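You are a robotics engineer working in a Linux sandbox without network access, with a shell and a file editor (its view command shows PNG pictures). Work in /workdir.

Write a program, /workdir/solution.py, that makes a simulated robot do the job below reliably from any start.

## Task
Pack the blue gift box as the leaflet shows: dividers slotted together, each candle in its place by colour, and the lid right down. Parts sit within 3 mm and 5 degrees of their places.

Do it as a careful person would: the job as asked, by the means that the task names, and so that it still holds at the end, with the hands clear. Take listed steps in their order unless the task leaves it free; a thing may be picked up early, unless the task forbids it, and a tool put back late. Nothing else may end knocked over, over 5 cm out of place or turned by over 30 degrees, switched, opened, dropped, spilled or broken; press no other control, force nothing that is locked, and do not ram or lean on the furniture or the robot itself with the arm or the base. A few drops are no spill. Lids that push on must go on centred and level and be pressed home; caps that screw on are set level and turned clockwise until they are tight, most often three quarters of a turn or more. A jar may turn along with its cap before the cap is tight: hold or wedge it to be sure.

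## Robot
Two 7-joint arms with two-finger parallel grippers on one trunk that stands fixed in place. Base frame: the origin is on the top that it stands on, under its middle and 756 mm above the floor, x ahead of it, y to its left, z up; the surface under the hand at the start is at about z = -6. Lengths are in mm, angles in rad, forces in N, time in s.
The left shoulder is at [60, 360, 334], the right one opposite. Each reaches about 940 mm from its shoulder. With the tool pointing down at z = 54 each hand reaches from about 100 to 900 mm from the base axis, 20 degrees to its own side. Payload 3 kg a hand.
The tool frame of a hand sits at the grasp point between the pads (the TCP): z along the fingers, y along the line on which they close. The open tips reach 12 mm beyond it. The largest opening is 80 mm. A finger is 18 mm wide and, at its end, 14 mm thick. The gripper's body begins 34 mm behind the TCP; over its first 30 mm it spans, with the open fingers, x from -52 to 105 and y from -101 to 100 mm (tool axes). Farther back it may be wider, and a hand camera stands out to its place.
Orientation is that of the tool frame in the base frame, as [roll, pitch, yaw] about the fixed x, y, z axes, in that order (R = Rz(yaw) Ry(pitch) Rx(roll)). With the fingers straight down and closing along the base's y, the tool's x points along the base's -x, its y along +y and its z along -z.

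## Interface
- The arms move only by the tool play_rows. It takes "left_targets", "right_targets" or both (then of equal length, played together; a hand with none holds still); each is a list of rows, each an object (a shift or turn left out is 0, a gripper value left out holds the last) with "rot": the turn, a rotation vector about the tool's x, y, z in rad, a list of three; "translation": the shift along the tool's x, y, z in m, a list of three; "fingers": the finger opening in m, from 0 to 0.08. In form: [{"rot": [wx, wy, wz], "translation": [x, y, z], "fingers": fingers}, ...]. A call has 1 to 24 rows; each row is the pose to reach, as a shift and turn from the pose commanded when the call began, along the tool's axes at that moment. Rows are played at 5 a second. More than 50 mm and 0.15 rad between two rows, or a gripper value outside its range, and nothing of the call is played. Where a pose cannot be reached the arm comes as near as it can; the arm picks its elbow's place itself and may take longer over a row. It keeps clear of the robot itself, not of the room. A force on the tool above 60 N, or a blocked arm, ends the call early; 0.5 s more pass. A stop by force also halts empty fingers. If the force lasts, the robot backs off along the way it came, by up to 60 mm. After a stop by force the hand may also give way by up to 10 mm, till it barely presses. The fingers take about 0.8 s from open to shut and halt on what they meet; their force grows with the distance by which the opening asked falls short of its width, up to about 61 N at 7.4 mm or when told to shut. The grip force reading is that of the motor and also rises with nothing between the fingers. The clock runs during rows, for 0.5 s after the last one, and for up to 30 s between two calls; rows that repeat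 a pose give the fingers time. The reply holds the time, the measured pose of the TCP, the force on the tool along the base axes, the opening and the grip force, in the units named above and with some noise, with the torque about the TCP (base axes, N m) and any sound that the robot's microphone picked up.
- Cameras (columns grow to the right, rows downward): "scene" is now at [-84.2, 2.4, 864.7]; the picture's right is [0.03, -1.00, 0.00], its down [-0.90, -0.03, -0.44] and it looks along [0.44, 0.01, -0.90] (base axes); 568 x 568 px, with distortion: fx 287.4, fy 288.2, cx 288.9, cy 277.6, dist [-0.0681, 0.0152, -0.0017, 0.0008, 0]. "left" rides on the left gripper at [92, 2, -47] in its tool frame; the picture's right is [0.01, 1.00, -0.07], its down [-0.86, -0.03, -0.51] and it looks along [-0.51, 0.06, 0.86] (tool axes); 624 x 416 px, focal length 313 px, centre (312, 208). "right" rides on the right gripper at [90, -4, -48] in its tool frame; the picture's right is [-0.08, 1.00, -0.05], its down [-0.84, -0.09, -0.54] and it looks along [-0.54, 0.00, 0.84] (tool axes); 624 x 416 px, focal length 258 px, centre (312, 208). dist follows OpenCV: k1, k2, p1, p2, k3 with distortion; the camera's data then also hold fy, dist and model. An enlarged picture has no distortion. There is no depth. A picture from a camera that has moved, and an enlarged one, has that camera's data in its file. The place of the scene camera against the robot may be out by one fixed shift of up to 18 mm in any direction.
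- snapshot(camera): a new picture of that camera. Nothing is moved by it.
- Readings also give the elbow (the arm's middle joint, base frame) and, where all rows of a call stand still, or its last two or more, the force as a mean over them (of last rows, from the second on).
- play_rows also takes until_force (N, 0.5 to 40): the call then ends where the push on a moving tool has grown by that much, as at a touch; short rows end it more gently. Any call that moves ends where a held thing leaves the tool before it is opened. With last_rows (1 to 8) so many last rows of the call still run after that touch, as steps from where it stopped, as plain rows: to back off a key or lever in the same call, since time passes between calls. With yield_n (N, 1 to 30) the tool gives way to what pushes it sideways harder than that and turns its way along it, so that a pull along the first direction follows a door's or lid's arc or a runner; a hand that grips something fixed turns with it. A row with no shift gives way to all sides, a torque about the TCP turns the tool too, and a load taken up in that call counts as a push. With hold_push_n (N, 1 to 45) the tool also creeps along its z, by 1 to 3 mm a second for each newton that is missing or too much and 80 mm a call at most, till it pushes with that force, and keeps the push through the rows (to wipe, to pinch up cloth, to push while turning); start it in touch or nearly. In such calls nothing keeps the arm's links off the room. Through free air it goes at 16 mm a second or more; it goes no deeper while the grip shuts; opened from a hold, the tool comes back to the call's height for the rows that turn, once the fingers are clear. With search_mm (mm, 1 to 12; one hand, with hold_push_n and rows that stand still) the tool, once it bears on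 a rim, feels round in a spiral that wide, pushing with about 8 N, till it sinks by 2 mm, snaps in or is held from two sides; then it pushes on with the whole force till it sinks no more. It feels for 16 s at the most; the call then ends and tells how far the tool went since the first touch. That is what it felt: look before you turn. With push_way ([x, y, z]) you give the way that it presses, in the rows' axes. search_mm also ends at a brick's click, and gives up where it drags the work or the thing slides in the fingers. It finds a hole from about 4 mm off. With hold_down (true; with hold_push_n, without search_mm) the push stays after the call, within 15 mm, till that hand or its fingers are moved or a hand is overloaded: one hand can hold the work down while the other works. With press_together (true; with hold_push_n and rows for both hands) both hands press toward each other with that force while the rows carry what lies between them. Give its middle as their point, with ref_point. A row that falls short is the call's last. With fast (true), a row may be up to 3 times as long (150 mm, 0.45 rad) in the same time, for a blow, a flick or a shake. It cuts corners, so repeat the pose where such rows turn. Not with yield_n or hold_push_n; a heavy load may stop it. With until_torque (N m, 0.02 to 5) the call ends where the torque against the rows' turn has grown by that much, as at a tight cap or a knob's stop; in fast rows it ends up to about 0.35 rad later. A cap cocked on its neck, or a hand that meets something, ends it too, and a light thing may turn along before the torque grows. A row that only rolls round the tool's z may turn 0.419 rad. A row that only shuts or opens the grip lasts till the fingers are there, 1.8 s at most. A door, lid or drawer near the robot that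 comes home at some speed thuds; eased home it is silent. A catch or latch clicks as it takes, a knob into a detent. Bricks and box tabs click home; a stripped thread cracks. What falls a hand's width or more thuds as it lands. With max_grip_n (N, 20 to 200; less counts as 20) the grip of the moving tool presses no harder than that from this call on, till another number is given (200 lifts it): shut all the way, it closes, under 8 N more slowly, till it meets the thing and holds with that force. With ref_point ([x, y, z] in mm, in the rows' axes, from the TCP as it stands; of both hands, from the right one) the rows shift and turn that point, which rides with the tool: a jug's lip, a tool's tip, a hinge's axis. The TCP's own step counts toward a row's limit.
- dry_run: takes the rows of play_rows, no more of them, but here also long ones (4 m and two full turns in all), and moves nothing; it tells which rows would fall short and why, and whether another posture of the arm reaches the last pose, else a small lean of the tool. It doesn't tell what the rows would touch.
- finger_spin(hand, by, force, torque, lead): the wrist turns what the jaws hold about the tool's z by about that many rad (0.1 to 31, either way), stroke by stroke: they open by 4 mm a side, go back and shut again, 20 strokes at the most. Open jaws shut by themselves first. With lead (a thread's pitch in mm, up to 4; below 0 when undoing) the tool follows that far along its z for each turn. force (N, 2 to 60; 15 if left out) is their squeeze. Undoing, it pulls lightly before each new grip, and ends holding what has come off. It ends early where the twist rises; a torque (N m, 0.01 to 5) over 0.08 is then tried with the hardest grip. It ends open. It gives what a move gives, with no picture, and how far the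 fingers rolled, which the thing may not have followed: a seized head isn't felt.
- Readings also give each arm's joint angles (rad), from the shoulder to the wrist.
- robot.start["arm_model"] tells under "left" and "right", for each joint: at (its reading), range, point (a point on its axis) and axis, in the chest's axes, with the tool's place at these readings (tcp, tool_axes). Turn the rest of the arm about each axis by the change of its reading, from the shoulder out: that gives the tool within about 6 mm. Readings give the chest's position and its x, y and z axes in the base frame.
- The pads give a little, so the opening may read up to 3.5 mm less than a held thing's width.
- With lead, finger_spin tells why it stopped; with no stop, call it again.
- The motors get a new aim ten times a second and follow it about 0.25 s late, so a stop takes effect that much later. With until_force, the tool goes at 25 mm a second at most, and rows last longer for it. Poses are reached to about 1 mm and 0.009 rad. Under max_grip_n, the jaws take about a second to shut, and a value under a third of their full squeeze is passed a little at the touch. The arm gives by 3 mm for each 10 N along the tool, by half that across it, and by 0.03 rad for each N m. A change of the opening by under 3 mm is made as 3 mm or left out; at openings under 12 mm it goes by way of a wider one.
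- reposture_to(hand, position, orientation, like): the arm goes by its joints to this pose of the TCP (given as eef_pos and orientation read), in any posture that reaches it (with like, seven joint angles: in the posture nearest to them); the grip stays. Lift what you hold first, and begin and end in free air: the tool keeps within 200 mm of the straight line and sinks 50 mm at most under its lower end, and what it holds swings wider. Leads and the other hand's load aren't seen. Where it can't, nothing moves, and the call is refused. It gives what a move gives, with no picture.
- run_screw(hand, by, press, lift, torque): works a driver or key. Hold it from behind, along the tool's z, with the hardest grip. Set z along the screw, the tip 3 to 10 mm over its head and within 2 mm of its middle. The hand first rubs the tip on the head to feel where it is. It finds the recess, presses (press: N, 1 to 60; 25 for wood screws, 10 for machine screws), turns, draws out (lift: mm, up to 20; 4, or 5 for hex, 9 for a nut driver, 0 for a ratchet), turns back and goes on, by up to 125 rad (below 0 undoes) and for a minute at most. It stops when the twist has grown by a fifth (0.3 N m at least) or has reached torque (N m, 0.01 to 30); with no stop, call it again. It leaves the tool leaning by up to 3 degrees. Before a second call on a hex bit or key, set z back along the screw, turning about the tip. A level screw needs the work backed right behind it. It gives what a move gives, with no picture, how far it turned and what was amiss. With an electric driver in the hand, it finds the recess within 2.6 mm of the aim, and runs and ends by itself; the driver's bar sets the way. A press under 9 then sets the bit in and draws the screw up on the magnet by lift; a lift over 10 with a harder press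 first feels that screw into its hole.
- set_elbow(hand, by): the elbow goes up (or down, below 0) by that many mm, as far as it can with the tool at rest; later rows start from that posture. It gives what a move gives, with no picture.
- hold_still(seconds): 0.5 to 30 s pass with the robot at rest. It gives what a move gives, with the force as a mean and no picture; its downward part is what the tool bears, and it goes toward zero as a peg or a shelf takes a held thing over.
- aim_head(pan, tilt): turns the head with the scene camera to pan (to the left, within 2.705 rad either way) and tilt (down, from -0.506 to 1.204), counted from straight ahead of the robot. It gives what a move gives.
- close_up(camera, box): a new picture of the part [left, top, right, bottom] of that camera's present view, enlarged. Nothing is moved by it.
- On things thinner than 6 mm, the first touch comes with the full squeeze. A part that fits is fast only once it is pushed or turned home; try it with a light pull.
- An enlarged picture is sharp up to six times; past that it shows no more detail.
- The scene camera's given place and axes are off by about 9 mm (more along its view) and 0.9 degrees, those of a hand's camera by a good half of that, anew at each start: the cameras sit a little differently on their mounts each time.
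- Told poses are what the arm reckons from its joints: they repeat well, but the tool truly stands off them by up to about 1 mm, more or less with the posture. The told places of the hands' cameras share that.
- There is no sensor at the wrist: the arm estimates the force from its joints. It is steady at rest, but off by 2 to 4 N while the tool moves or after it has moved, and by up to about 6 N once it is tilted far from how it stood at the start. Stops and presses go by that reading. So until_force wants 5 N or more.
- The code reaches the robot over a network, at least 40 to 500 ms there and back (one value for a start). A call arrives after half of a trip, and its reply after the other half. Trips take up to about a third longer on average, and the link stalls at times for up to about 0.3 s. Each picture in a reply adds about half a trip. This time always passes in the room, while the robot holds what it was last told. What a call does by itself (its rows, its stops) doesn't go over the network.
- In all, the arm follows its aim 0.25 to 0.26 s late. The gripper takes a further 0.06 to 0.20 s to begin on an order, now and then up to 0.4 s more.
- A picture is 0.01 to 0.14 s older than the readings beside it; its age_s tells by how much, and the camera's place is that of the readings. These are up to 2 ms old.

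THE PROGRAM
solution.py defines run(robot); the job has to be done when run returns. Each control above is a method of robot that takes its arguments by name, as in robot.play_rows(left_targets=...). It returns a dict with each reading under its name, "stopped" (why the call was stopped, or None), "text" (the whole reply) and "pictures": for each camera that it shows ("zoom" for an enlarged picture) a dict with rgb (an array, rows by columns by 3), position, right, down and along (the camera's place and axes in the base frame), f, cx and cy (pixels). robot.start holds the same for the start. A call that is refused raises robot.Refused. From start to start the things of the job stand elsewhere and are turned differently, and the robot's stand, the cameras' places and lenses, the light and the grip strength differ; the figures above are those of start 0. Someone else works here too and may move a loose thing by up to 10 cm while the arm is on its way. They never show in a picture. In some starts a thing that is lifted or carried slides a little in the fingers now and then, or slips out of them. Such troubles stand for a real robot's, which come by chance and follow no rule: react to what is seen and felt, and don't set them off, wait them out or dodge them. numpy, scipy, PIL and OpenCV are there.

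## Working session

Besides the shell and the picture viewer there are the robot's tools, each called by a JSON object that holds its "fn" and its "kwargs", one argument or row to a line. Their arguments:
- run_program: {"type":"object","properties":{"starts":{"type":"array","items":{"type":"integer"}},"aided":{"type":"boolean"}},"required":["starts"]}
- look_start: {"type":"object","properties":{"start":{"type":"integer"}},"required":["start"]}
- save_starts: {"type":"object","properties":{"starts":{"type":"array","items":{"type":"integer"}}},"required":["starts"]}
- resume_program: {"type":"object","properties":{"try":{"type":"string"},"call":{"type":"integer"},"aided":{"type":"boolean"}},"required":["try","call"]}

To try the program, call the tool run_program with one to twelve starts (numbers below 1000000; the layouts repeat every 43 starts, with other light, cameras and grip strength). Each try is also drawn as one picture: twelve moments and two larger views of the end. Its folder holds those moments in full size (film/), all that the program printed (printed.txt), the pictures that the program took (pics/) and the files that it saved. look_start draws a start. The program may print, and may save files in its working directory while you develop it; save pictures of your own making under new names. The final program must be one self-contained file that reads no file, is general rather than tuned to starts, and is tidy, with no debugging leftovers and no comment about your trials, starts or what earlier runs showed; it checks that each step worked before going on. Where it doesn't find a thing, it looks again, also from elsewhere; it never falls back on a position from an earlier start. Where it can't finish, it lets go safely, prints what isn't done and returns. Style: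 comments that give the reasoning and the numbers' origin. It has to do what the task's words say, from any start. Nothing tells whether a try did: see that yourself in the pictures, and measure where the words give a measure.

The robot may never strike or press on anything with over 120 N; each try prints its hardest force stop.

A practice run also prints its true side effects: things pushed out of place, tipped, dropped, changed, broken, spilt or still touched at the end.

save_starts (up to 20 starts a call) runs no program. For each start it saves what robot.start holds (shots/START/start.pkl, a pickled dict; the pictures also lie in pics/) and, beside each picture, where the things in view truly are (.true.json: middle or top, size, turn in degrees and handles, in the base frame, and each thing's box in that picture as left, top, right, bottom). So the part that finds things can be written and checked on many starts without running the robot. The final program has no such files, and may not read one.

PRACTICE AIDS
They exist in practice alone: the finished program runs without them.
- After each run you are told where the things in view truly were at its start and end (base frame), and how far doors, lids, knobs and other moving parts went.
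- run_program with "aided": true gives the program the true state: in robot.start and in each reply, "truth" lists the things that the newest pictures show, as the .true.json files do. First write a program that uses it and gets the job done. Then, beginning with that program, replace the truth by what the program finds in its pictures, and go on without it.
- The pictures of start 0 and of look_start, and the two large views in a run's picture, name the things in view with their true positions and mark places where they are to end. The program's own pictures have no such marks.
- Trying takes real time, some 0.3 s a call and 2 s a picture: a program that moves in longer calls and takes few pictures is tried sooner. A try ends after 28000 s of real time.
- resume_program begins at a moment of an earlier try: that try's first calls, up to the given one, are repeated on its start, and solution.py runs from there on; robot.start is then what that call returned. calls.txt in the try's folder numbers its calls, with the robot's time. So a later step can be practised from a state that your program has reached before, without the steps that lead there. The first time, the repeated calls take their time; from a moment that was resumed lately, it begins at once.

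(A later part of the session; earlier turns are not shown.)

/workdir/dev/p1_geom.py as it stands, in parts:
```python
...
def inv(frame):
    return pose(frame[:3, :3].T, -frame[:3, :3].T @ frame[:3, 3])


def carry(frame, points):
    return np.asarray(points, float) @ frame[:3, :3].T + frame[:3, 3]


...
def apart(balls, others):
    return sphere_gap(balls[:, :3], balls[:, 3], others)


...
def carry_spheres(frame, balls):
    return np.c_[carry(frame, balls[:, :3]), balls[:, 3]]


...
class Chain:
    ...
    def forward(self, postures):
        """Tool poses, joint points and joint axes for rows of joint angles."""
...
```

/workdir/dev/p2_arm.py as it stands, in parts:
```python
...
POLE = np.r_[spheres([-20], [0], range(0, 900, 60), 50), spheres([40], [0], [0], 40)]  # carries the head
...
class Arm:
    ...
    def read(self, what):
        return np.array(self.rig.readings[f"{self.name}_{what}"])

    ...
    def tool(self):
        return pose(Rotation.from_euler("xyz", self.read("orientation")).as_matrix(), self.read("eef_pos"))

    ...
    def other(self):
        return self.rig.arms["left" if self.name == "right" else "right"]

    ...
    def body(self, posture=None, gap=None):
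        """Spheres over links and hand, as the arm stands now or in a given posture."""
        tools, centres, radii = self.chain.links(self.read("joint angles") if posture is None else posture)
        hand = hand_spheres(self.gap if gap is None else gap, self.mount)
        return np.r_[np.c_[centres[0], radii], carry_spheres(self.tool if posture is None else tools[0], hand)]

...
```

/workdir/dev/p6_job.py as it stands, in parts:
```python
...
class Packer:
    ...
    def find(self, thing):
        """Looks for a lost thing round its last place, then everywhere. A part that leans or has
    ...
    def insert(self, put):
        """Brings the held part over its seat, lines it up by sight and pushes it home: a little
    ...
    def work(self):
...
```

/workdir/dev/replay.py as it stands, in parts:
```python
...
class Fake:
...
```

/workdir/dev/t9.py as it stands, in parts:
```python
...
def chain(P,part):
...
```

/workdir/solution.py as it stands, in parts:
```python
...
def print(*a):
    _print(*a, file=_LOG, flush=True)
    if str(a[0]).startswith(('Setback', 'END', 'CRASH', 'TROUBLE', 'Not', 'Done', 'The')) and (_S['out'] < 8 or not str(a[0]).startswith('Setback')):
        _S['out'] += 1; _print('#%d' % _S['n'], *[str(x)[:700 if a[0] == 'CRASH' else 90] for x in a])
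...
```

```bash
cd /workdir && sed -n 361,720p dev/p6_job.py
```

```text
                                    for more, farther in changes]):
                seen += bench.sight_box(arm.name)
        if seen and bench.sight_box("scene"):
            bench.find_outline()
        if seen < 5:
            bench.box.trust = bench.leaflet.trust = 0.0
            bench.sightings = []  # the box may have been moved
            raise Trouble(f"the {arm.name} camera didn't see enough of the box")

    def read_leaflet(self):
        """Reads the candles' places with the head's camera, or failing that with a hand's."""
        bench = self.bench
        middle, yaw = carry(bench.leaflet.frame @ SHEET, [0, 148, 0]), yaw_of(bench.leaflet.frame) - np.pi / 2
        colours = bench.read_leaflet("scene")
        for distance in (340, 420):
            camera = not colours and self.send_camera(middle, lambda arm: [
                arm.looking(middle, yaw + more, distance, tilt) for more in (0, -0.5, 0.5, -1, 1) for tilt in (0, 0.25)])
            if camera:
                colours = bench.read_leaflet(camera)
        if not colours:
            raise Trouble("the leaflet couldn't be read")
        return colours

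    def prepare(self):
        """Calibrates the cameras, finds the things and lists the leaflet's steps."""
        bench = self.bench
        for arm in self.arms:
            if arm not in self.calibrated:
                if not (bench.box.trust and bench.leaflet.trust):
                    self.search(lambda: bench.box.trust)
                if not bench.box.trust:
                    raise Trouble("the box wasn't found")
                self.calibrate(arm)
                self.calibrated.append(arm)
                self.park(arm)
        for thing in bench.known(bench.box):
            thing.trust = 0.0  # they were placed by cameras that weren't yet calibrated
        self.search(lambda: all(thing.trust for thing in bench.things if thing.shape not in DIVIDERS))
        for thing in (bench.rack, bench.lid, bench.leaflet):
            if not thing.trust:
                raise Trouble(f"the {thing.shape.name} wasn't found")
        colours = self.read_leaflet()
        bench.fill_rack()
        bench.find_board()
        for arm in self.arms:
            view = bench.look("scene", list(itertools.product(*bench.half(arm.side).T, [bench.height])))
            for thing in bench.known(bench.box, bench.leaflet):
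                if not thing.holder and arm.side * thing.middle[1] > 0:
                    bench.refit(view, thing, 4)
        self.missing = {thing for thing in bench.things if not thing.trust}
        cells = itertools.product((0.5, -0.5), (-1, 0, 1))
        self.steps = [Step(2, LONG, 0, 0, FLOOR), *(Step(3, SHORT, x, 0, FLOOR, np.pi / 2) for x in (-0.5, 0.5)),
                      *(Step(4, CANDLES[colour], x, y, FLOOR) for colour, (y, x) in zip(colours, cells)),
                      Step(5, LID, 0, 0, LEDGE)]

    # Taking

    def sight(self, arm, part, whole):
        """Measures a part with the camera of the hand that is coming for it; in a whole picture,
        its neighbours too. Returns how far it is from where it was thought to be."""
        bench, before = self.bench, part.corners
        thing = part.holder or part
        view = bench.look(arm.name, None if whole else margin(thing.corners, 12))
        if not bench.refit(view, thing, 10 if whole else 4):
            bench.lose(thing)
            return np.inf
        if whole:
            for other in bench.known(thing, bench.leaflet):
                if not other.holder and np.linalg.norm(other.middle - part.middle) < 160:
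                    bench.refit(view, other, 8)
            bench.review(view, around(part.middle, 150))
        return np.linalg.norm(part.corners - before, axis=1).max()

    def take(self, part, reach):
        """Picks a part up and lifts it to carrying height."""
        arm, bench = reach.arm, self.bench
        grip = inv(part.frame) @ reach.frame @ reach.grip.tool
        arm.fingers(reach.opening)
        with arm.trying(part.frame @ grip):
            self.go(arm, backed(part.frame @ grip, HOVER), reach.posture)
        # The first look corrects the scene camera's guess, the second shows whether it has been moved since.
        for whole, allowed, nearer in ((True, 20, 40), (False, 6, 25)):
            with arm.trying(part.frame @ grip):
                if self.sight(arm, part, whole) > allowed:
                    raise Trouble(f"the {part.shape.name} isn't where it was")
            tool = part.frame @ grip
            with arm.trying(tool):
                if arm.hand_room(tool, bench.solids(part), reach.opening) < -1:
                    raise Trouble(f"there is no room for that grip on the {part.shape.name}")
                if not arm.reaches(tool):
                    raise Trouble(f"the {arm.name} arm can't reach the {part.shape.name} that way")
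                arm.creep(backed(tool, nearer))
        with arm.trying(tool):
            arm.creep(tool)
            if part.shape in DIVIDERS and reach.grip.width > 2:  # its edges are caught only right at the ground
                arm.line(backed(tool, -8), 1, until_force=6)
            arm.fingers(0, max_grip_n=reach.grip.force)
            arm.take_hold(part, reach.grip.width)
        arm.lift(bench.height + CARRY)

    def hand_over(self, give, take):
        """The other hand takes the part over in the air. The first lets go only when that holds."""
        bench, giver, taker, part = self.bench, give.arm, take.arm, give.arm.part
        grip = inv(give.frame) @ take.frame @ take.grip.tool
        self.go(giver, give.frame @ giver.grip, give.posture)
        taker.fingers(take.opening)
        taker.travel(backed(give.frame @ grip, HOVER), take.posture, bench.solids())
        try:
            for nearer in (40, 25):
                self.measure_held(giver, (taker.name, giver.name), part)
                taker.creep(backed(part.frame @ grip, nearer))
            taker.creep(part.frame @ grip)
            taker.fingers(0, max_grip_n=take.grip.force)
            if not taker.grips(take.grip.width):
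                raise Trouble(f"the {taker.name} hand missed the {part.shape.name}")
        except Trouble:
            taker.fingers(take.opening)
            taker.line(backed(give.frame @ grip, HOVER), 10)
            raise
        giver.let_go(give.opening, backed)
        taker.take_hold(part, take.grip.width)

    # Putting down

    def post_watch(self, part, put, keep_off=NO_SPHERES):
        """Sends the idle hand to where its camera sees the part go in, from low down and across
        the working hand's own line of sight. Under the lid only the box's sides show, so there
        it looks at a corner. Returns whether it got there."""
        bench, watcher = self.bench, put.arm.other
        frame = raised(put.frame, 45)
        worker = carry_spheres(frame @ put.grip.tool, hand_spheres(put.opening, put.arm.mount))
        spots, hiders = carry(Thing(part.shape, frame).scaled, part.shape.rows[::3, :3]), bench.hiders(part)

        def worth(tool):
            eye = (tool @ watcher.mount)[:3, 3]
            axes = frame[:3, :2] if part.shape is LID else (frame @ put.grip.tool)[:3, 1:2]
            across = abs(unit(eye - frame[:3, 3]) @ axes).min()
            hidden = screened(worker, spots, eye) | cuts(hiders, spots, eye - spots)
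            return min(0.7, across) * (1 - hidden.mean()) - np.linalg.norm((tool - watcher.tool)[:3, 3]) / 3000

        stands = (330, -0.5), (380, -0.35), (430, -0.5), (270, -0.4), (340, -0.15)  # distance and tilt
        tools = [watcher.looking(bench.box.middle + 30 * Z, -watcher.side * yaw, *stand)
                 for stand in stands for yaw in np.arange(-0.2, 3.4, 0.25)]
        return self.go_to_any(watcher, sorted(tools, key=worth, reverse=True), np.r_[keep_off, put.arm.body(put.posture)])

    def look_at(self, cameras, *things):
        return [self.bench.look(camera, margin(np.vstack([thing.corners for thing in things]), 12)) for camera in cameras]

    def measure_held(self, arm, cameras, *in_view):
        """Measures how the part sits in the fingers: it can slide and swivel between their faces,
        a heavy candle even until it hangs. If it has moved by much, the plan for it is void."""
        arm.check_hold()
        part, pinch, before = arm.part, arm.tool, arm.part.corners
        slips = [(side, swivel, drop) for side, swivel in ((0, 0), (0, 0.2), (0, -0.2), (6, 0), (-6, 0)) for drop in (0, 5, -4)]
        if isinstance(part.shape, Candle):  # the pads touch it abreast of its axis
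            pinch[:3, 3] = carry(part.frame, Z * np.clip(arm.grip[2, 3], 5, WAX - 5))
            slips += [(0, way * swivel, 0) for swivel in np.arange(0.4, 1.9, 0.2) for way in (1, -1)]
        guesses = [raised(pinch, -drop) @ shift(side, 0, 0) @ turn(Y * swivel) @ inv(pinch) @ part.frame for side, swivel, drop in slips]
        if self.bench.measure(self.look_at(cameras, *in_view), part, guesses, pinch, [3, 0.7, 3, 0.01, 0.1, 0.01]) < GONE:
            raise Trouble(f"it doesn't show how the {part.shape.name} sits in the fingers")
        arm.grip = inv(part.frame) @ arm.tool
        if np.linalg.norm(part.corners - before, axis=1).max() > 15:
            raise Trouble(f"the {part.shape.name} has shifted in the fingers")

    def lower(self, arm, frame, force, firmer=0):
        """Lowers the held part toward a frame, and returns how many mm it stays short. A stop by
        force makes the hand give way, so the last 4 mm are a plain push, against the arm's own
        spring of 0.3 mm for each newton."""
        arm.check_hold()
        home = raised(arm.aim, (frame - arm.part.frame)[2, 3])
        if not arm.line(raised(home, 4), 2, until_force=8 + firmer):
            arm.line(raised(home, -0.3 * (force + firmer)), 1.5)
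        arm.check_hold()
        return (arm.part.frame - frame)[2, 3]

    def insert(self, put):
        """Brings the held part over its seat, lines it up by sight and pushes it home: a little
        more firmly at each new try."""
        arm, part, box = put.arm, put.arm.part, self.bench.box
        seat = inv(box.frame) @ put.frame
        step = min(self.due(), key=lambda step: np.linalg.norm((step.seat - seat)[:3, 3]))
        self.go(arm, raised(put.frame @ arm.grip, CARRY - seat[2, 3]), put.posture)
        arm.check_hold()
        cameras = arm.name, arm.other.name if self.post_watch(part, put) else "scene"
        depth = RIM * part.scale - seat[2, 3]
        for height in (45, 24) if part.shape is LID else (30, 5):  # a lower lid would shade the box's rim
            arm.creep(raised(box.frame @ seat @ arm.grip, depth + height))
            self.measure_held(arm, cameras, part, box)
        # The lid has half a millimetre of play on the lip; the other parts have funnels or 3 mm.
        arm.settle(raised(box.frame @ seat @ arm.grip, depth + 4), 0.25 if part.shape is LID else 0.5)
        force = 25 if part.shape is LID else 7 if part.shape in DIVIDERS else 2
        self.insertions[part] += 1
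        if self.lower(arm, box.frame @ seat, force, 4 * min(3, self.insertions[part] - 1)) > 3:
            raise Trouble(f"the {part.shape.name} caught on an edge")
        arm.let_go(put.opening)
        step.part, part.holder = part, box
        step.checked = self.miss(step, self.look_at(cameras, part, box)) < 0.7
        if [step.shape for step in self.due()] == [LID]:
            step.checked = False  # all candles get a close look before the lid hides them

    def miss(self, step, views):
        """How far a step's part is seen to be off its seat, as a share of the task's 3 mm and
        5 degrees; upward only 2 mm count as right down. Infinite if it doesn't show there."""
        part, box = step.part, self.bench.box
        if self.bench.measure(views, part, [box.frame @ step.seat, part.frame], shift(*part.middle), [2, 2, 2, 0.03, 0.03, 0.05]) < GONE:
            return np.inf
        seat = box.frame @ step.seat
        off = part.middle - Thing(part.shape, seat).middle
        turned = min(Rotation.from_matrix((inv(seat) @ part.frame @ likenesses(part.shape))[:, :3, :3]).magnitude())
        if isinstance(part.shape, Candle):
            turned = np.hypot(*part.frame[:2, 2])
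        print("miss", part.shape.name, off.round(1), np.degrees(turned).round(1))
        return max(np.hypot(*off[:2]) / 3, off[2] / 2, np.degrees(turned) / 5)

    def inspect(self, picture):
        """Looks closely at the parts of one of the leaflet's pictures. One that is near the limit
        is packed anew; after that, the measurement's own error of some 0.5 mm is allowed for."""
        views = self.look_round(self.bench.box, 30)
        for step in self.steps:
            if step.picture == picture and step.part:
                part, miss = step.part, self.miss(step, views)
                step.checked = miss < 0.7 + 0.15 * min(3, self.insertions[part])
                if not step.checked:
                    print(f"Setback: the {part.shape.name} doesn't sit right.")
                    step.part, part.holder, part.trust = None, None, LIKELY * np.isfinite(miss)

    def set_down(self, arm):
        """Sets the held part down in a clearing, and lets go where it is felt to touch."""
        part = arm.part
        put = Planner(self.bench, part, []).rest(arm)
        with arm.trying(put.frame @ arm.grip):
            self.go(arm, raised(put.frame @ arm.grip, HOVER), put.posture)
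            if not arm.reaches(put.frame @ arm.grip):
                raise Trouble(f"the {arm.name} arm can't reach the bench there")
            self.lower(arm, put.frame, 2)
        arm.let_go(put.opening)
        part.frame = put.frame

    # The whole

    def due(self):
        """The open steps of the leaflet's earliest picture that has any."""
        steps = [step for step in self.steps if not step.part]
        return [step for step in steps if step.picture == steps[0].picture]

    def seats(self, part):
        return [self.bench.box.frame @ step.seat for step in self.due() if step.shape is part.shape]

    def choose(self):
        """The part to pack next. The middle cells are filled first, while the fingers have room
        there. Lying parts come late, when their neighbours are gone, and a stubborn one waits."""
        def rank(part):
            outer = min(abs(step.seat[0, 3]) for step in self.due() if step.shape is part.shape)
            return self.fetches[part] // 3, not part.trust, not part.upright, outer, part.middle[1] < 0, -part.middle[0]

        return min((thing for thing in self.bench.things if thing.holder is not self.bench.box and self.seats(thing)), key=rank)

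    def fetch(self):
        """Takes a part that is due, and returns the arm that holds it."""
        part = self.choose()
        self.fetches[part] += 1
        if not (part.holder or part).trust:
            self.find(part.holder or part)
        if not part.holder and (self.fetches[part] > 1 or not part.upright) and not self.examine(part):
            raise Trouble(f"the {part.shape.name} isn't where it was")
        take, put = Planner(self.bench, part, self.seats(part)).fetch()
        if not take:
            raise Trouble(f"no grip on the {part.shape.name} is within reach")
        if put:
            self.post_watch(part, put, take.arm.body(take.posture))
        self.take(part, take)
        return take.arm

    def deliver(self, arm):
        """Packs the held part. If its grip doesn't allow that, or has failed twice, it goes to the
        other hand, or failing that is set down for a new grip."""
        planner = Planner(self.bench, arm.part, self.seats(arm.part))
        arm.tries += 1
        if put := arm.tries <= 2 and planner.put(arm, Grip(0, arm.grip, arm.width), planner.seats, 0, 12):
            with arm.trying(put.frame @ arm.grip):
                self.insert(put)
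        elif reaches := arm.tries <= 4 and planner.exchange(arm):
            with arm.other.trying(reaches[1].frame @ reaches[1].grip.tool):
                self.hand_over(*reaches)
            self.deliver(arm.other)
        else:
            self.set_down(arm)

    def advance(self):
        """Does the next thing. Whatever is lost is sought first, or the arms might run into it."""
        if not self.steps:
            return self.prepare()
        for thing in self.bench.things:
            if thing.trust:
                self.missing.discard(thing)
            elif thing is self.bench.box or thing not in self.missing:
                self.find(thing)
        for arm in self.arms:
            if arm.part:
                return self.deliver(arm)
        for step in self.steps:
            if step.part and not step.checked:
                return self.inspect(step.picture)
        return self.deliver(self.fetch())

    def recover(self):
        """After a setback: notes what has left the fingers, and brings the hands into free air."""
        for arm in self.arms:
            with contextlib.suppress(Trouble):
                if arm.part:
                    arm.lift(self.bench.height + CARRY)
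            with contextlib.suppress(Trouble):
                if not arm.part and arm.tool[2, 3] < self.bench.height + CARRY:
                    arm.fingers(min(80, arm.gap + 12))
                    arm.line(backed(arm.aim, HOVER), 10)

    def finish(self):
        """Puts down what a hand still holds, takes the hands away and reports."""
        for arm in self.arms * 3:
            if arm.part:
                with contextlib.suppress(Trouble):
                    self.set_down(arm)
                self.recover()
        with contextlib.suppress(Trouble):
            self.park_both()
        undone = [step.shape.name for step in self.steps if not step.checked]
        if undone or not self.steps:
            print(f"Not done: {', '.join(undone) or 'nothing is packed'}.")
        else:
            print("Done: the box is packed and shut.")

    def work(self):
        for arm in self.arms:
            with contextlib.suppress(Trouble):
                self.withdraw(arm)
        most, rounds = 0, 0
        while rounds < TRIES and not (self.steps and all(step.checked for step in self.steps)):
            try:
                self.advance()
            except Trouble as trouble:
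                print(f"Setback: {trouble}.")
                self.recover()
            done = sum(step.checked for step in self.steps)
            most, rounds = max(most, done), 0 if done > most else rounds + 1
        self.finish()


def run(robot):
    Packer(robot).work()
```

```bash
cd /workdir && cat dev/dbg.py && cat lg.sh && cat dev/ed.py && ls runs | tail -15 && cat runs/029_start20/printed.txt | head -60
```

```text
# ======================= development wrapper (not part of the final program)
import pickle as _pk, time as _time, traceback as _tb
np.set_printoptions(precision=2, suppress=True, linewidth=200)
_S = dict(n=0, t=0, truth=[], out=0)
_LOG = open('log.txt', 'w'); _print = print
def print(*a):
    _print(*a, file=_LOG, flush=True)
    if str(a[0]).startswith(('Setback', 'END', 'CRASH', 'TROUBLE', 'Not', 'Done', 'The')) and (_S['out'] < 8 or not str(a[0]).startswith('Setback')):
        _S['out'] += 1; _print('#%d' % _S['n'], *[str(x)[:700 if a[0] == 'CRASH' else 90] for x in a])
def _true(part):
    name = {'box': 'gift box', 'lid': 'gift box lid', 'rack': 'divider board'}.get(part.shape.name, part.shape.name.replace('candle', 'votive'))
    mid = carry(part.scaled, [0, 0, {'lid': 31.9, 'box': 17.05}.get(part.shape.name, 28 if 'candle' in part.shape.name else 15.45)])
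    T = [t for t in _S['truth'] if t['name'] == name and 'centre' in t]
    if not T: return ''
    t = min(T, key=lambda t: np.linalg.norm(mid - t['centre']))
    return ' ERR%s tilt %s' % ((mid - t['centre']).round(1), t.get('tilt'))
class _Rec:
    def __init__(s, robot): s.r, s.start, s.Refused, s.log = robot, robot.start, robot.Refused, []
    def __getattr__(s, name):
        def f(**kw):
            _S['n'] += 1
            try: rep = getattr(s.r, name)(**kw)
            except s.Refused as e:
                s.log.append((name, kw, str(e))); print('#%d REFUSED' % _S['n'], name, e, {k: np.round(v, 2).tolist() for k, v in kw.items() if k in ('position', 'like')}); raise
            s.log.append((name, kw, dict(rep, pictures={c: {k: v for k, v in p.items() if k != 'rgb'} for c, p in rep.get('pictures', {}).items()})))
            _S['t'] = rep.get('time', _S['t'])
            if rep.get('truth'): _S['AIDED'] = 1; _S['truth'] = list(rep['truth'].values()) if isinstance(rep['truth'], dict) else rep['truth']
            extra = [l for l in rep['text'].split('\n') if 'heard' in l]
            if 'zoom' in rep.get('pictures', {}): _S['rgb'] = np.asarray(rep['pictures']['zoom']['rgb'])
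            if (rep.get('stopped') and 'as much as was asked' not in rep['stopped']) or extra: print('#%d' % _S['n'], name, 'STOP', str(rep.get('stopped'))[:110], extra)
            return rep
        return f
def _fmt(a):
    if isinstance(a, Thing): return '%s@%s' % (a.shape.name, a.middle.round())
    if isinstance(a, (Arm, Shape)): return a.name
    if isinstance(a, Reach): return 'R(%s %.1f o%.0f)' % (a.arm.name, a.cost, a.opening)
    if isinstance(a, np.ndarray): return str((untwist(a) * [1, 1, 1, 57.3, 57.3, 57.3]).round(1)) if a.shape == (4, 4) else str(a.round(1)) if a.size < 8 else '.'
    if isinstance(a, (tuple, list)): return '(' + ','.join(map(_fmt, a)) + ')'
    if isinstance(a, float): return '%.2f' % a
    return str(a) if isinstance(a, (str, int, bool, type(None), np.bool_)) else '.'
def _spy(cls, name, after=None, args=True):
    old = getattr(cls, name, None)
    if old is None: return
    def new(self, *a, **k):
        pre = ' '.join(map(_fmt, a)) if args else ''
        try:
            try: r = old(self, *a, **k)
            finally: _flush(getattr(self, 'bench', self))
        except Trouble as e:
            if not getattr(e, 'shown', 0): print('#%d t%.0f %s %s !! %s' % (_S['n'], _S['t'], name, pre, e)); e.shown = 1
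            raise
        print('#%d t%.0f %s %s ->' % (_S['n'], _S['t'], name, pre), after(self, r, *a) if after else _fmt(r))
        return r
    setattr(cls, name, new)
_V = []
_look = Bench.look
def _look2(self, camera, points=None):
    v = _look(self, camera, points); v.n = _S['n']; v.rgb = _S['rgb']; v.camera = camera; _V.append(v); _W.append(v); del _V[:-6]; return v
_W = []
def _flush(bench):
    while _W:
        v = _W.pop(); im = np.ascontiguousarray(v.rgb[..., ::-1])
        cv2.imwrite('r%03d.jpg' % v.n, im, [1, 92])
        for t in bench.known():
            rows = facing_edges(t, v.eye)[1]
            for p in v.project(rows[v.shows(rows[:, :3], bench.hiders(t)), :3]):
                cv2.circle(im, tuple(int(x) for x in np.round(p * 8)), 5, (0, 0, 255), -1, cv2.LINE_AA, 3)
        cv2.imwrite('o%03d.jpg' % v.n, im, [1, 92])
Bench.look = _look2
def _meas(self, r, arm, cameras, *a):
    b = self.bench; part = arm.part
    return '%s box %s grip %s sup %s gap %.1f %s' % (part.shape.name, _fmt(b.box.frame), _fmt(inv(arm.tool) @ part.frame @ turn(Z * (yaw_of(arm.tool @ DOWN) - yaw_of(part.frame))) @ DOWN), _fmt([support([v], t, b.hiders(t)) for t in (b.box, part) for v in _V[-2:]]), arm.gap, cameras[1] + _true(part))
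_spy(Packer, 'measure_held', _meas, False)
def _deg(t): return np.degrees(np.arccos(-(t.frame @ t.grip.tool)[2, 2] * .99999))
def _rch(t): return '%s d%.1f c%.1f(%.0f deg) w%.0f' % (t.arm.name, t.grip.drawback, t.cost, _deg(t), t.grip.width) if t else 'NONE'
def _plan(self, r, *a): return '%s %s' % (_fmt(self.part), ' / '.join(map(_rch, r or [None])))
_spy(Planner, 'fetch', _plan, False); _spy(Planner, 'exchange', _plan, False)
_spy(Packer, 'search', lambda s, r, *a: '; '.join('%s %.2f%s' % (_fmt(t), t.trust, '' if t.frame[2, 2] > .9 else ' LYING') for t in s.bench.things), False)
_spy(Packer, 'calibrate', lambda s, r, arm: '%s scene %s scale %.4f box %s' % (_fmt(s.bench.corrections[arm.name]), _fmt(s.bench.corrections['scene']), Thing.set_scale, _fmt(s.bench.box.frame)))
_spy(Packer, 'sight', lambda s, r, arm, part, *a: _fmt(r) + _true(part))
_spy(Packer, 'miss', lambda s, r, step, views: '%.2f' % r + _true(step.part) + ' sup ' + _fmt([support([v], step.part, s.bench.hiders(step.part)) for v in views]), False)
_locate = Bench.locate
def _locate2(self, views, part):
    if 'AIDED' in _S: _pk.dump(dict(views=[{k: x for k, x in v.__dict__.items() if k != 'log'} for v in views], part=self.things.index(part), things=[(t.frame, t.trust, bool(t.holder)) for t in self.things], scale=Thing.set_scale, height=self.height, board=self.board, truth=_S['truth']), open('loc%03d.pkl' % _S['n'], 'wb'))
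    _locate(self, views, part)
Bench.locate = _locate2
_spy(Bench, 'locate', lambda s, r, views, part: '%d views %s %.2f z-axis %s' % (len(views), _fmt(part), part.trust, part.frame[:3, 2]) + _true(part), False)
for _n in ('set_down', 'hand_over', 'find', 'overview'): _spy(Packer, _n)
_spy(Packer, 'lower', lambda s, r, arm, *a: '%.1f F%s' % (r, arm.read('ft_force')), False)
_spy(Bench, 'find_board', lambda s, r: len(s.board))
_spy(Bench, 'clearings')
_spy(Bench, 'read_leaflet')
_run = run
def run(robot):
    rec = _Rec(robot); t0 = _time.process_time()
    try: _run(rec)
    except Trouble as e: print('TROUBLE', e)
    except Exception: print('CRASH', _tb.format_exc()[-700:])
    finally:
        if type(robot).__name__ != 'Fake': _pk.dump((dict(robot.start), rec.log), open('rec.pkl', 'wb'))
        import resource; print('END calls %d sim %.0f s cpu %.0f s mem %d' % (_S['n'], _S['t'], _time.process_time() - t0, resource.getrusage(0).ru_maxrss // 1024))
#!/bin/sh
# lg.sh run from to
awk -v a=$2 -v b=$3 '/^#/{n=substr($1,2)+0} n>=a && n<=b' /workdir/runs/$1/log.txt | cut -c1-${4:-215}
def sub(f, *pairs):
    p='/workdir/dev/'+f+'.py'; s=open(p).read()
    for a,b in zip(pairs[::2],pairs[1::2]):
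        assert s.count(a)==1,(f,s.count(a),a[:80])
        s=s.replace(a,b)
    open(p,'w').write(s)
def cut(f,a,b,new):
    p='/workdir/dev/'+f+'.py'; s=open(p).read()
    assert s.count(a)==1,(f,s.count(a),a)
    i=s.index(a); j=s.index(b,i+1) if b else len(s)
    open(p,'w').write(s[:i]+new+s[j:])
028_start14
028_start17
028_start18
028_start23
028_start7
029_start20
029_start21
029_start25
029_start26
029_start28
029_start29
029_start30
029_start43
029_start60
029_start8
#70 Setback: it doesn't show how the long divider sits in the fingers.
#76 Setback: it doesn't show how the long divider sits in the fingers.
#87 Setback: the long divider has shifted in the fingers.
#101 Setback: the right hand missed the long divider.
#127 Setback: the long divider isn't where it was.
#471 Done: the box is packed and shut.
#471 END calls 471 sim 842 s cpu 97 s mem 281
```

```bash
cd /workdir && cat dev/replay.py dev/t20.py dev/t23.py dev/rec.py
```

```text
"""replay(run) -> fake robot that gives back the recorded replies"""
import pickle,glob,numpy as np,sys
from PIL import Image
class End(BaseException): pass
class Fake:
    replay=True
    class Refused(Exception): pass
    def __init__(s,run,upto=10**9):
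        s.run=run; s.start,s.log=pickle.load(open(run+'/rec.pkl','rb')); s.i=0; s.upto=upto
        s.pics=sorted(glob.glob(run+'/pics/*_zoom.png'),key=lambda f:int(f.split('/')[-1].split('_')[0])); s.k=0
    def __getattr__(s,name):
        def f(**kw):
            if s.i>=min(len(s.log),s.upto): raise End()
            n,k,rep=s.log[s.i]; s.i+=1
            if n!=name or k.get('camera')!=kw.get('camera'): print('DIVERGED at',s.i,n,name); raise End()
            if isinstance(rep,str): raise s.Refused(rep)
            rep=dict(rep)
            if 'zoom' in rep['pictures']: rep['pictures']={'zoom':dict(rep['pictures']['zoom'],rgb=np.array(Image.open(s.pics[s.k]).convert('RGB')))}; s.k+=1
            return rep
        return f
def find(tag): return sorted(glob.glob(f'/workdir/runs/{tag}' if '_' in tag else f'/workdir/runs/*_start{tag}'))[-1]
# replay with memory and time trace
import sys,resource,time,cProfile,pstats
sys.path.insert(0,'/workdir/dev')
from replay import *
src=''.join(open('/workdir/dev/'+f).read() for f in ['p1_geom.py','p2_arm.py','p3_sight.py','p4_parts.py','p5_bench.py','p6_job.py'])
exec(compile(src,'sol','exec'))
r=Fake(find(sys.argv[1]),int(sys.argv[2])); print('begin',rss())
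old=Rig.call
last=[0]
def call(self,c,**k):
    m=resource.getrusage(0).ru_maxrss//1024
    if m>last[0]+15: print(r.i,c,'rss',rss(),'peak',m,'cpu %.0f'%time.process_time()); last[0]=m
    return old(self,c,**k)
Rig.call=call
def go():
    try: run(r)
    except End: pass
if len(sys.argv)>3:
    cProfile.run('go()','/tmp/prof'); pstats.Stats('/tmp/prof').sort_stats('cumtime').print_stats(45)
else: go()
print('end',r.i,rss(),resource.getrusage(0).ru_maxrss//1024,'cpu %.0f'%time.process_time())
# replay to a measure call and dump state: t23 run call
import sys,pickle
sys.path.insert(0,'/workdir/dev')
from replay import *
run_=find(sys.argv[1]); N=int(sys.argv[2])
src=open(run_+'/solution.py').read().split('# ======================= development')[0]
exec(compile(src,'sol','exec'))
np.set_printoptions(precision=2,suppress=True,linewidth=220)
print=lambda *a:None if str(a[0]) in('miss','marks') else __builtins__.print(*a)
r=Fake(run_); old=Bench.measure
def draw(b,views,things,name):
    ims=[]
    for v in views:
        im=np.ascontiguousarray(np.uint8(np.clip(np.exp(v.log)-25,0,255))[...,::-1])
        for t in things:
            near=max(.7,1.2*v.grain(t.middle)); tr=trace(v,t,b.hiders(t),2*near)
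            if len(tr[0]):
              for p,ok in zip(v.project(carry(t.scaled,tr[0])),tr[3]&(abs(misses(v,t,tr))<near)): cv2.circle(im,tuple(int(x) for x in np.round(p*8)),6,(0,255,0) if ok else (0,0,255),-1,cv2.LINE_AA,3)
        ims.append(im)
    cv2.imwrite(name,np.hstack(ims))
def meas(self,views,part,*a):
    if r.i<N: return old(self,views,part,*a)
    print('before',untwist(self.box.frame))
    try: print(old(self,views,part,*a))
    except Trouble as e: print(e)
    self.box.trust=1
    print(untwist(self.box.frame),[support([v],self.box,self.hiders(self.box)) for v in views],support(views,self.box,self.hiders(self.box)),[untwist(inv(v.told@self.corrections[c])@v.frame) for v,c in zip(views,[r.log[r.i-2][1]['camera'],r.log[r.i-1][1]['camera']])])
    draw(self,views,[self.box,part],'/workdir/m.png'); raise End()
Bench.measure=meas
try: run(r)
except End: pass
import pickle,sys,numpy as np
np.set_printoptions(precision=2,suppress=True,linewidth=200)
sys.path.insert(0,'/workdir/dev')
from replay import find
start,log=pickle.load(open(find(sys.argv[1])+'/rec.pkl','rb'))
a,b=int(sys.argv[2]),int(sys.argv[3])
for n in range(a,min(b,len(log))+1):
    name,kw,rep=log[n-1]
    if isinstance(rep,str): print(n,name,'REFUSED',rep); continue
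    h=kw.get('hand') or kw.get('camera') or ('left' if 'left_targets' in kw else 'right')
    if name in('close_up',): print(n,name,h); continue
    if name=='dry_run': print(n,name,rep['text'][:400]); continue
    rows=kw.get(h+'_targets'); o={k:v for k,v in kw.items() if not k.endswith('targets') and k not in('hand','like','orientation','position')}
    print(n,name,h,(len(rows),{k:np.round(np.array(v)*(1000 if k!='rot' else 1),2).tolist() for k,v in rows[-1].items()}) if rows else np.round(kw.get('position',0)),o,'->',np.array(rep[h+'_eef_pos']),'F',np.array(rep[h+'_ft_force']),'gap',rep[h+'_finger_gap'],'q',np.array(rep[h+'_joint angles']),str(rep['stopped'])[:90])
    if len(sys.argv)>4: print('   ',rep['text'][:int(sys.argv[4])])
```

```bash
cd /workdir && ./lg.sh 029_start20 50 135 200; python3 dev/rec.py 029_start20 58 70 | cut -c1-260
```

```text
#55 t108 sight left long divider@[250. 377.  19.] True -> 1.72 ERR[0.  0.6 0.1] tilt 0
#58 t111 sight left long divider@[250. 379.  19.] False -> 0.23 ERR[0.2 0.7 0.2] tilt 0
#70 t130 measure_held  !! it doesn't show how the long divider sits in the fingers
Setback: it doesn't show how the long divider sits in the fingers.
#76 t140 measure_held  !! it doesn't show how the long divider sits in the fingers
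Setback: it doesn't show how the long divider sits in the fingers.
#77 t145 exchange  -> long divider@[309. 103. 102.] left d0.0 c1.1(40 deg) w2 / right d4.1 c0.9(40 deg) w2
#85 t161 measure_held  !! the long divider has shifted in the fingers
Setback: the long divider has shifted in the fingers.
#88 t167 exchange  -> long divider@[420.   5. 246.] left d0.0 c2.5(68 deg) w2 / right d4.1 c0.9(22 deg) w2
#93 t173 measure_held  -> long divider box [309.9 102.4  -8.7   0.    0.   81.6] grip [ -4.1  -0.8  53.1   0.2 -55.9   0.2] sup (0.90,None,0.88,0.42) gap 2.2 left ERR[-0.  -0.4 13.8] tilt 5
#96 t179 measure_held  -> long divider box [309.8 102.6  -8.6   0.    0.   81.6] grip [ -4.1  -0.8  53.1   0.2 -55.9   0.2] sup (0.86,None,0.91,0.44) gap 2.2 left ERR[ 0.1 -0.6 13.9] tilt 5
#101 t192 hand_over R(left 2.5 o18) R(right 0.9 o18) !! the right hand missed the long divider
Setback: the right hand missed the long divider.
#103 t192 clearings long divider@[360.  -5. 145.] -> ([164. 164.  -9.],[ 404. -392.   -9.],[ 260. -396.   -9.],[168.  64.  -9.])
#109 t208 lower  -> 0.6 F[-0.9 -1.2  8.8]
#112 t214 set_down left -> None
#118 t228 locate  -> 3 views long divider@[167.  66.   6.] 0.96 z-axis [ 0. -0.  1.] ERR[ 0.  -0.  -0.1] tilt 0
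marks 0.24793100799014942 -0.0023425323380428485
#118 t228 fetch  -> long divider@[167.  66.   6.] right d0.0 c1.9(0 deg) w2 / right d0.0 c1.0(0 deg) w2
#124 t244 sight right long divider@[167.  66.   6.] True -> 7.96 ERR[ 1.2 -0.8  7.8] tilt 0
#127 t247 sight right long divider@[168.  65.  14.] False -> 7.54 ERR[ 2.2 -1.5 15.2] tilt 0
Setback: the long divider isn't where it was.
58 close_up left
59 dry_run every row is in reach
60 play_rows left (4, {'translation': [-0.05, -0.18, 14.87], 'rot': [-0.0, 0.0, 0.0]}) {'until_force': 9} -> [246.9 436.6  51.2] F [-0.5 -1.2  0. ] gap 18.1 q [-0.69  0.14 -0.06  2.92  0.82  0.86  0.08] None
61 play_rows left (7, {'translation': [-0.0, 0.0, 25.0], 'rot': [0.0, 0.0, 0.0]}) {'until_force': 9} -> [248.  418.6  33.4] F [-0.6 -0.6  1. ] gap 18.1 q [-0.66  0.22 -0.01  2.92  0.94  0.8   0.01] None
62 play_rows left (2, {'fingers': 0.0}) {'max_grip_n': 40} -> [248.1 418.8  33.4] F [-0.5 -0.6  1.1] gap 2.4 q [-0.66  0.22 -0.01  2.92  0.94  0.8   0.01] None
63 play_rows left (11, {'translation': [58.62, 0.0, -56.93], 'rot': [0.0, 0.0, 0.0]}) {} -> [248.  419.1 115.7] F [-1.8 -0.1  1.4] gap 2.4 q [-0.69 -0.2  -0.06  3.02  0.69  1.02  0.29] None
64 reposture_to left [225. 281. 127.] {} -> [225.6 279.7 127.2] F [ 1.2 -4.2  0.7] gap 3.0 q [0.09 0.08 0.17 2.73 0.17 1.37 0.12] None
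65 reposture_to left [197. 236. 181.] {} -> [199.8 230.6 181.4] F [  5.1 -12.4  -1.4] gap 19.4 q [ 0.46 -0.02  0.53  2.68 -0.22  1.59  0.12] None
66 reposture_to left [304.  63. 115.] {} -> [303.7  62.5 115.1] F [-0.6 -1.2  2.9] gap 2.2 q [ 0.93  0.3   0.15  2.33 -0.51  1.26 -0.28] None
67 reposture_to right [500.  81. 186.] {} -> [499.6  80.7 185.9] F [ 1.1  1.3 -0.1] gap 79.9 q [ 0.14  0.71  0.68  1.59 -0.05  1.31 -2.26] None
68 play_rows left (9, {'translation': [-23.06, -0.13, 22.49], 'rot': [0.0, 0.0, 0.0]}) {'until_force': 9} -> [303.6  63.3  83. ] F [-1.2  0.3  1.9] gap 2.2 q [ 0.93  0.38  0.15  2.31 -0.54  1.21 -0.24] None
69 close_up left
70 close_up right
```

```bash
cd /workdir && cat runs/029_start25/printed.txt; grep -n "REFUSED\|STOP" runs/029_start25/log.txt | cut -c1-250 | head -30
```

```text
#275 Setback: the left arm was stopped: stopped in row 1 (left hand): the arm was blocked (arm 
#297 Setback: the left arm was stopped: stopped in row 1 (left hand): the arm was blocked (arm 
#310 Setback: the left arm was stopped: stopped (left hand): the arm was blocked (arm near the 
#350 Setback: the left arm was stopped: stopped (left hand): the arm was blocked (arm near the 
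#360 Setback: the left arm was stopped: stopped (left hand): the arm was blocked (arm near the 
#370 Setback: the left arm was stopped: stopped (left hand): the arm was blocked (arm near the 
#380 Setback: the left arm was stopped: stopped (left hand): the arm was blocked (arm near the 
#390 Setback: the left arm was stopped: stopped (left hand): the arm was blocked (arm near the 
#475 Done: the box is packed and shut.
#475 END calls 475 sim 812 s cpu 89 s mem 258
64:#267 REFUSED reposture_to it found no way there; nothing moved {'position': [195.48, 72.14, 175.8], 'like': [0.27, -0.47, 0.62, 2.98, -1.72, -0.21, 1.89]}
65:#269 REFUSED reposture_to it found no way there; nothing moved {'position': [195.48, 72.14, 175.8], 'like': [0.27, -0.47, 0.62, 2.98, -1.72, -0.21, 1.89]}
66:#271 REFUSED reposture_to it found no way there; nothing moved {'position': [195.48, 72.14, 175.8], 'like': [0.27, -0.47, 0.62, 2.98, -1.72, -0.21, 1.89]}
67:#273 REFUSED reposture_to it found no way there; nothing moved {'position': [195.48, 72.14, 175.8], 'like': [0.27, -0.47, 0.62, 2.98, -1.72, -0.21, 1.89]}
68:#274 REFUSED reposture_to it found no way there; nothing moved {'position': [198.19, 63.05, 179.45], 'like': [0.31, -0.44, 0.58, 2.98, -1.66, -0.2, 1.83]}
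69:#275 play_rows STOP stopped in row 1 (left hand): the arm was blocked (arm near the robot's body); the commanded pose is now the m []
74:#286 REFUSED reposture_to it found no way there; nothing moved {'position': [195.48, 72.14, 175.8], 'like': [0.27, -0.47, 0.62, 2.98, -1.72, -0.21, 1.89]}
75:#288 REFUSED reposture_to it found no way there; nothing moved {'position': [195.48, 72.14, 175.8], 'like': [0.27, -0.47, 0.62, 2.98, -1.72, -0.21, 1.89]}
76:#290 REFUSED reposture_to it found no way there; nothing moved {'position': [195.48, 72.14, 175.8], 'like': [0.27, -0.47, 0.62, 2.98, -1.72, -0.21, 1.89]}
77:#291 REFUSED reposture_to it found no way there; nothing moved {'position': [223.58, 72.14, 184.6], 'like': [0.25, -0.48, 0.6, 2.98, -1.67, -0.17, 1.74]}
78:#293 REFUSED reposture_to it found no way there; nothing moved {'position': [195.48, 72.14, 175.8], 'like': [0.27, -0.47, 0.62, 2.98, -1.72, -0.21, 1.89]}
79:#294 REFUSED reposture_to it found no way there; nothing moved {'position': [209.54, 71.73, 180.12], 'like': [0.26, -0.47, 0.61, 2.98, -1.69, -0.19, 1.82]}
80:#296 REFUSED reposture_to it found no way there; nothing moved {'position': [195.48, 72.14, 175.8], 'like': [0.27, -0.47, 0.62, 2.98, -1.72, -0.21, 1.89]}
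81:#297 play_rows STOP stopped in row 1 (left hand): the arm was blocked (arm near the robot's body); the commanded pose is now the m []
86:#307 REFUSED reposture_to it found no way there; nothing moved {'position': [195.48, 72.14, 175.8], 'like': [0.27, -0.47, 0.62, 2.98, -1.72, -0.21, 1.89]}
87:#309 REFUSED reposture_to it found no way there; nothing moved {'position': [195.48, 72.14, 175.8], 'like': [0.27, -0.47, 0.62, 2.98, -1.72, -0.21, 1.89]}
88:#310 reposture_to STOP stopped (left hand): the arm was blocked (arm near the robot's body); the commanded pose is now the measured o []
101:#350 reposture_to STOP stopped (left hand): the arm was blocked (arm near the robot's body); the commanded pose is now the measured o []
106:#360 reposture_to STOP stopped (left hand): the arm was blocked (arm near the robot's body); the commanded pose is now the measured o []
111:#370 reposture_to STOP stopped (left hand): the arm was blocked (arm near the robot's body); the commanded pose is now the measured o []
116:#380 reposture_to STOP stopped (left hand): the arm was blocked (arm near the robot's body); the commanded pose is now the measured o []
121:#390 reposture_to STOP stopped (left hand): the arm was blocked (arm near the robot's body); the commanded pose is now the measured o []
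```

```bash
cd /workdir && mkdir -p dev/old/v6 && cp dev/p[1-6]*.py dev/old/v6/ && cat > dev/t25.py <<'E'
# replay to a call and leave the Packer in P: exec'd by others
import sys,pickle
sys.path.insert(0,'/workdir/dev')
from replay import *
def upto(tag,N,new=False):
    run_=find(tag)
    src=open(run_+'/solution.py').read().split('# ======================= development')[0]
    if new: src=''.join(open('/workdir/dev/'+f).read() for f in ['p1_geom.py','p2_arm.py','p3_sight.py','p4_parts.py','p5_bench.py','p6_job.py'])
    G={'print':lambda *a:None}
    exec(compile(src,'sol','exec'),G)
    r=Fake(run_,N); P=G['Packer'](r)
    try: P.work()
    except End: pass
    return G,P,r
np.set_printoptions(precision=2,suppress=True,linewidth=220)
if __name__=='__main__':
    G,P,r=upto(sys.argv[1],int(sys.argv[2])); del G['print']; globals().update(G)
    for arm in P.arms:
        if arm.part:
            balls=carry_spheres(arm.tool,arm.load); c=carry(arm.tool@inv(arm.grip),arm.part.shape.corners)
            print(c)
            print('col',apart(balls,arm.column),apart(balls,arm.other.column),'pole',apart(balls,POLE),'other',apart(balls,arm.other.body()), 'own',apart(balls,arm.body()[:14]))
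            print(arm.other.tool[:3,3], arm.chain.point[0])
E
OMP_NUM_THREADS=1 python3 dev/t25.py 029_start20 65
```

```text
[[150.53 331.34 187.73]
 [148.99 319.87 216.38]
 [152.31 332.16 188.16]
 [150.77 320.69 216.81]
 [213.34 217.49 145.53]
 [211.8  206.02 174.18]
 [215.11 218.31 145.95]
 [213.57 206.84 174.6 ]]
col 36.252311464997874 522.045694824952 pole 257.1020151748614 other 286.90556498452185 own 95.65241569491
[499.5  80.4 185.6] [ 59.82 360.03 334.  ]
```

```bash
cd /workdir && cat > /tmp/a.py <<'E'
import sys; sys.path.insert(0,'/workdir/dev')
from t25 import *
G,P,r=upto('029_start20',63); del G['print']; globals().update(G)
arm=P.rig.arms['left']
qs=[np.array(r.log[n-1][2]['left_joint angles']) for n in (63,64,65,66)]
for a,b in zip(qs,qs[1:]):
    for t in arm.chain.forward(np.linspace(a,b,7))[0]:
        c=carry(t@inv(arm.grip),arm.part.shape.corners); d=np.linalg.norm(c[:,:2]-[60,360],axis=1); print(t[:3,3].round(),c[d.argmin()].round(),d.min().round())
    print()
E
OMP_NUM_THREADS=1 python3 /tmp/a.py
```

```text
[248. 419. 116.] [253. 311. 117.] 199.0
[252. 391. 117.] [227. 285.  91.] 183.0
[252. 364. 119.] [197. 268.  96.] 165.0
[247. 339. 120.] [168. 262. 102.] 146.0
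[241. 317. 122.] [142. 264. 109.] 127.0
[233. 297. 125.] [124. 273. 117.] 108.0
[225. 280. 127.] [113. 286. 125.] 91.0

[225. 280. 127.] [113. 286. 125.] 91.0
[218. 271. 135.] [109. 297. 134.] 79.0
[212. 264. 143.] [109. 309. 143.] 71.0
[207. 257. 152.] [115. 320. 153.] 68.0
[204. 249. 161.] [123. 327. 163.] 71.0
[202. 241. 171.] [135. 331. 175.] 81.0
[200. 231. 181.] [151. 332. 187.] 95.0

[200. 231. 181.] [151. 332. 187.] 95.0
[219. 204. 171.] [179. 309. 170.] 130.0
[237. 176. 160.] [208. 284. 153.] 166.0
[255. 148. 149.] [236. 258. 135.] 203.0
[272. 120. 137.] [264. 230. 118.] 242.0
[288.  91. 126.] [291. 201. 102.] 281.0
[303.  62. 115.] [318. 169. 118.] 321.0
```

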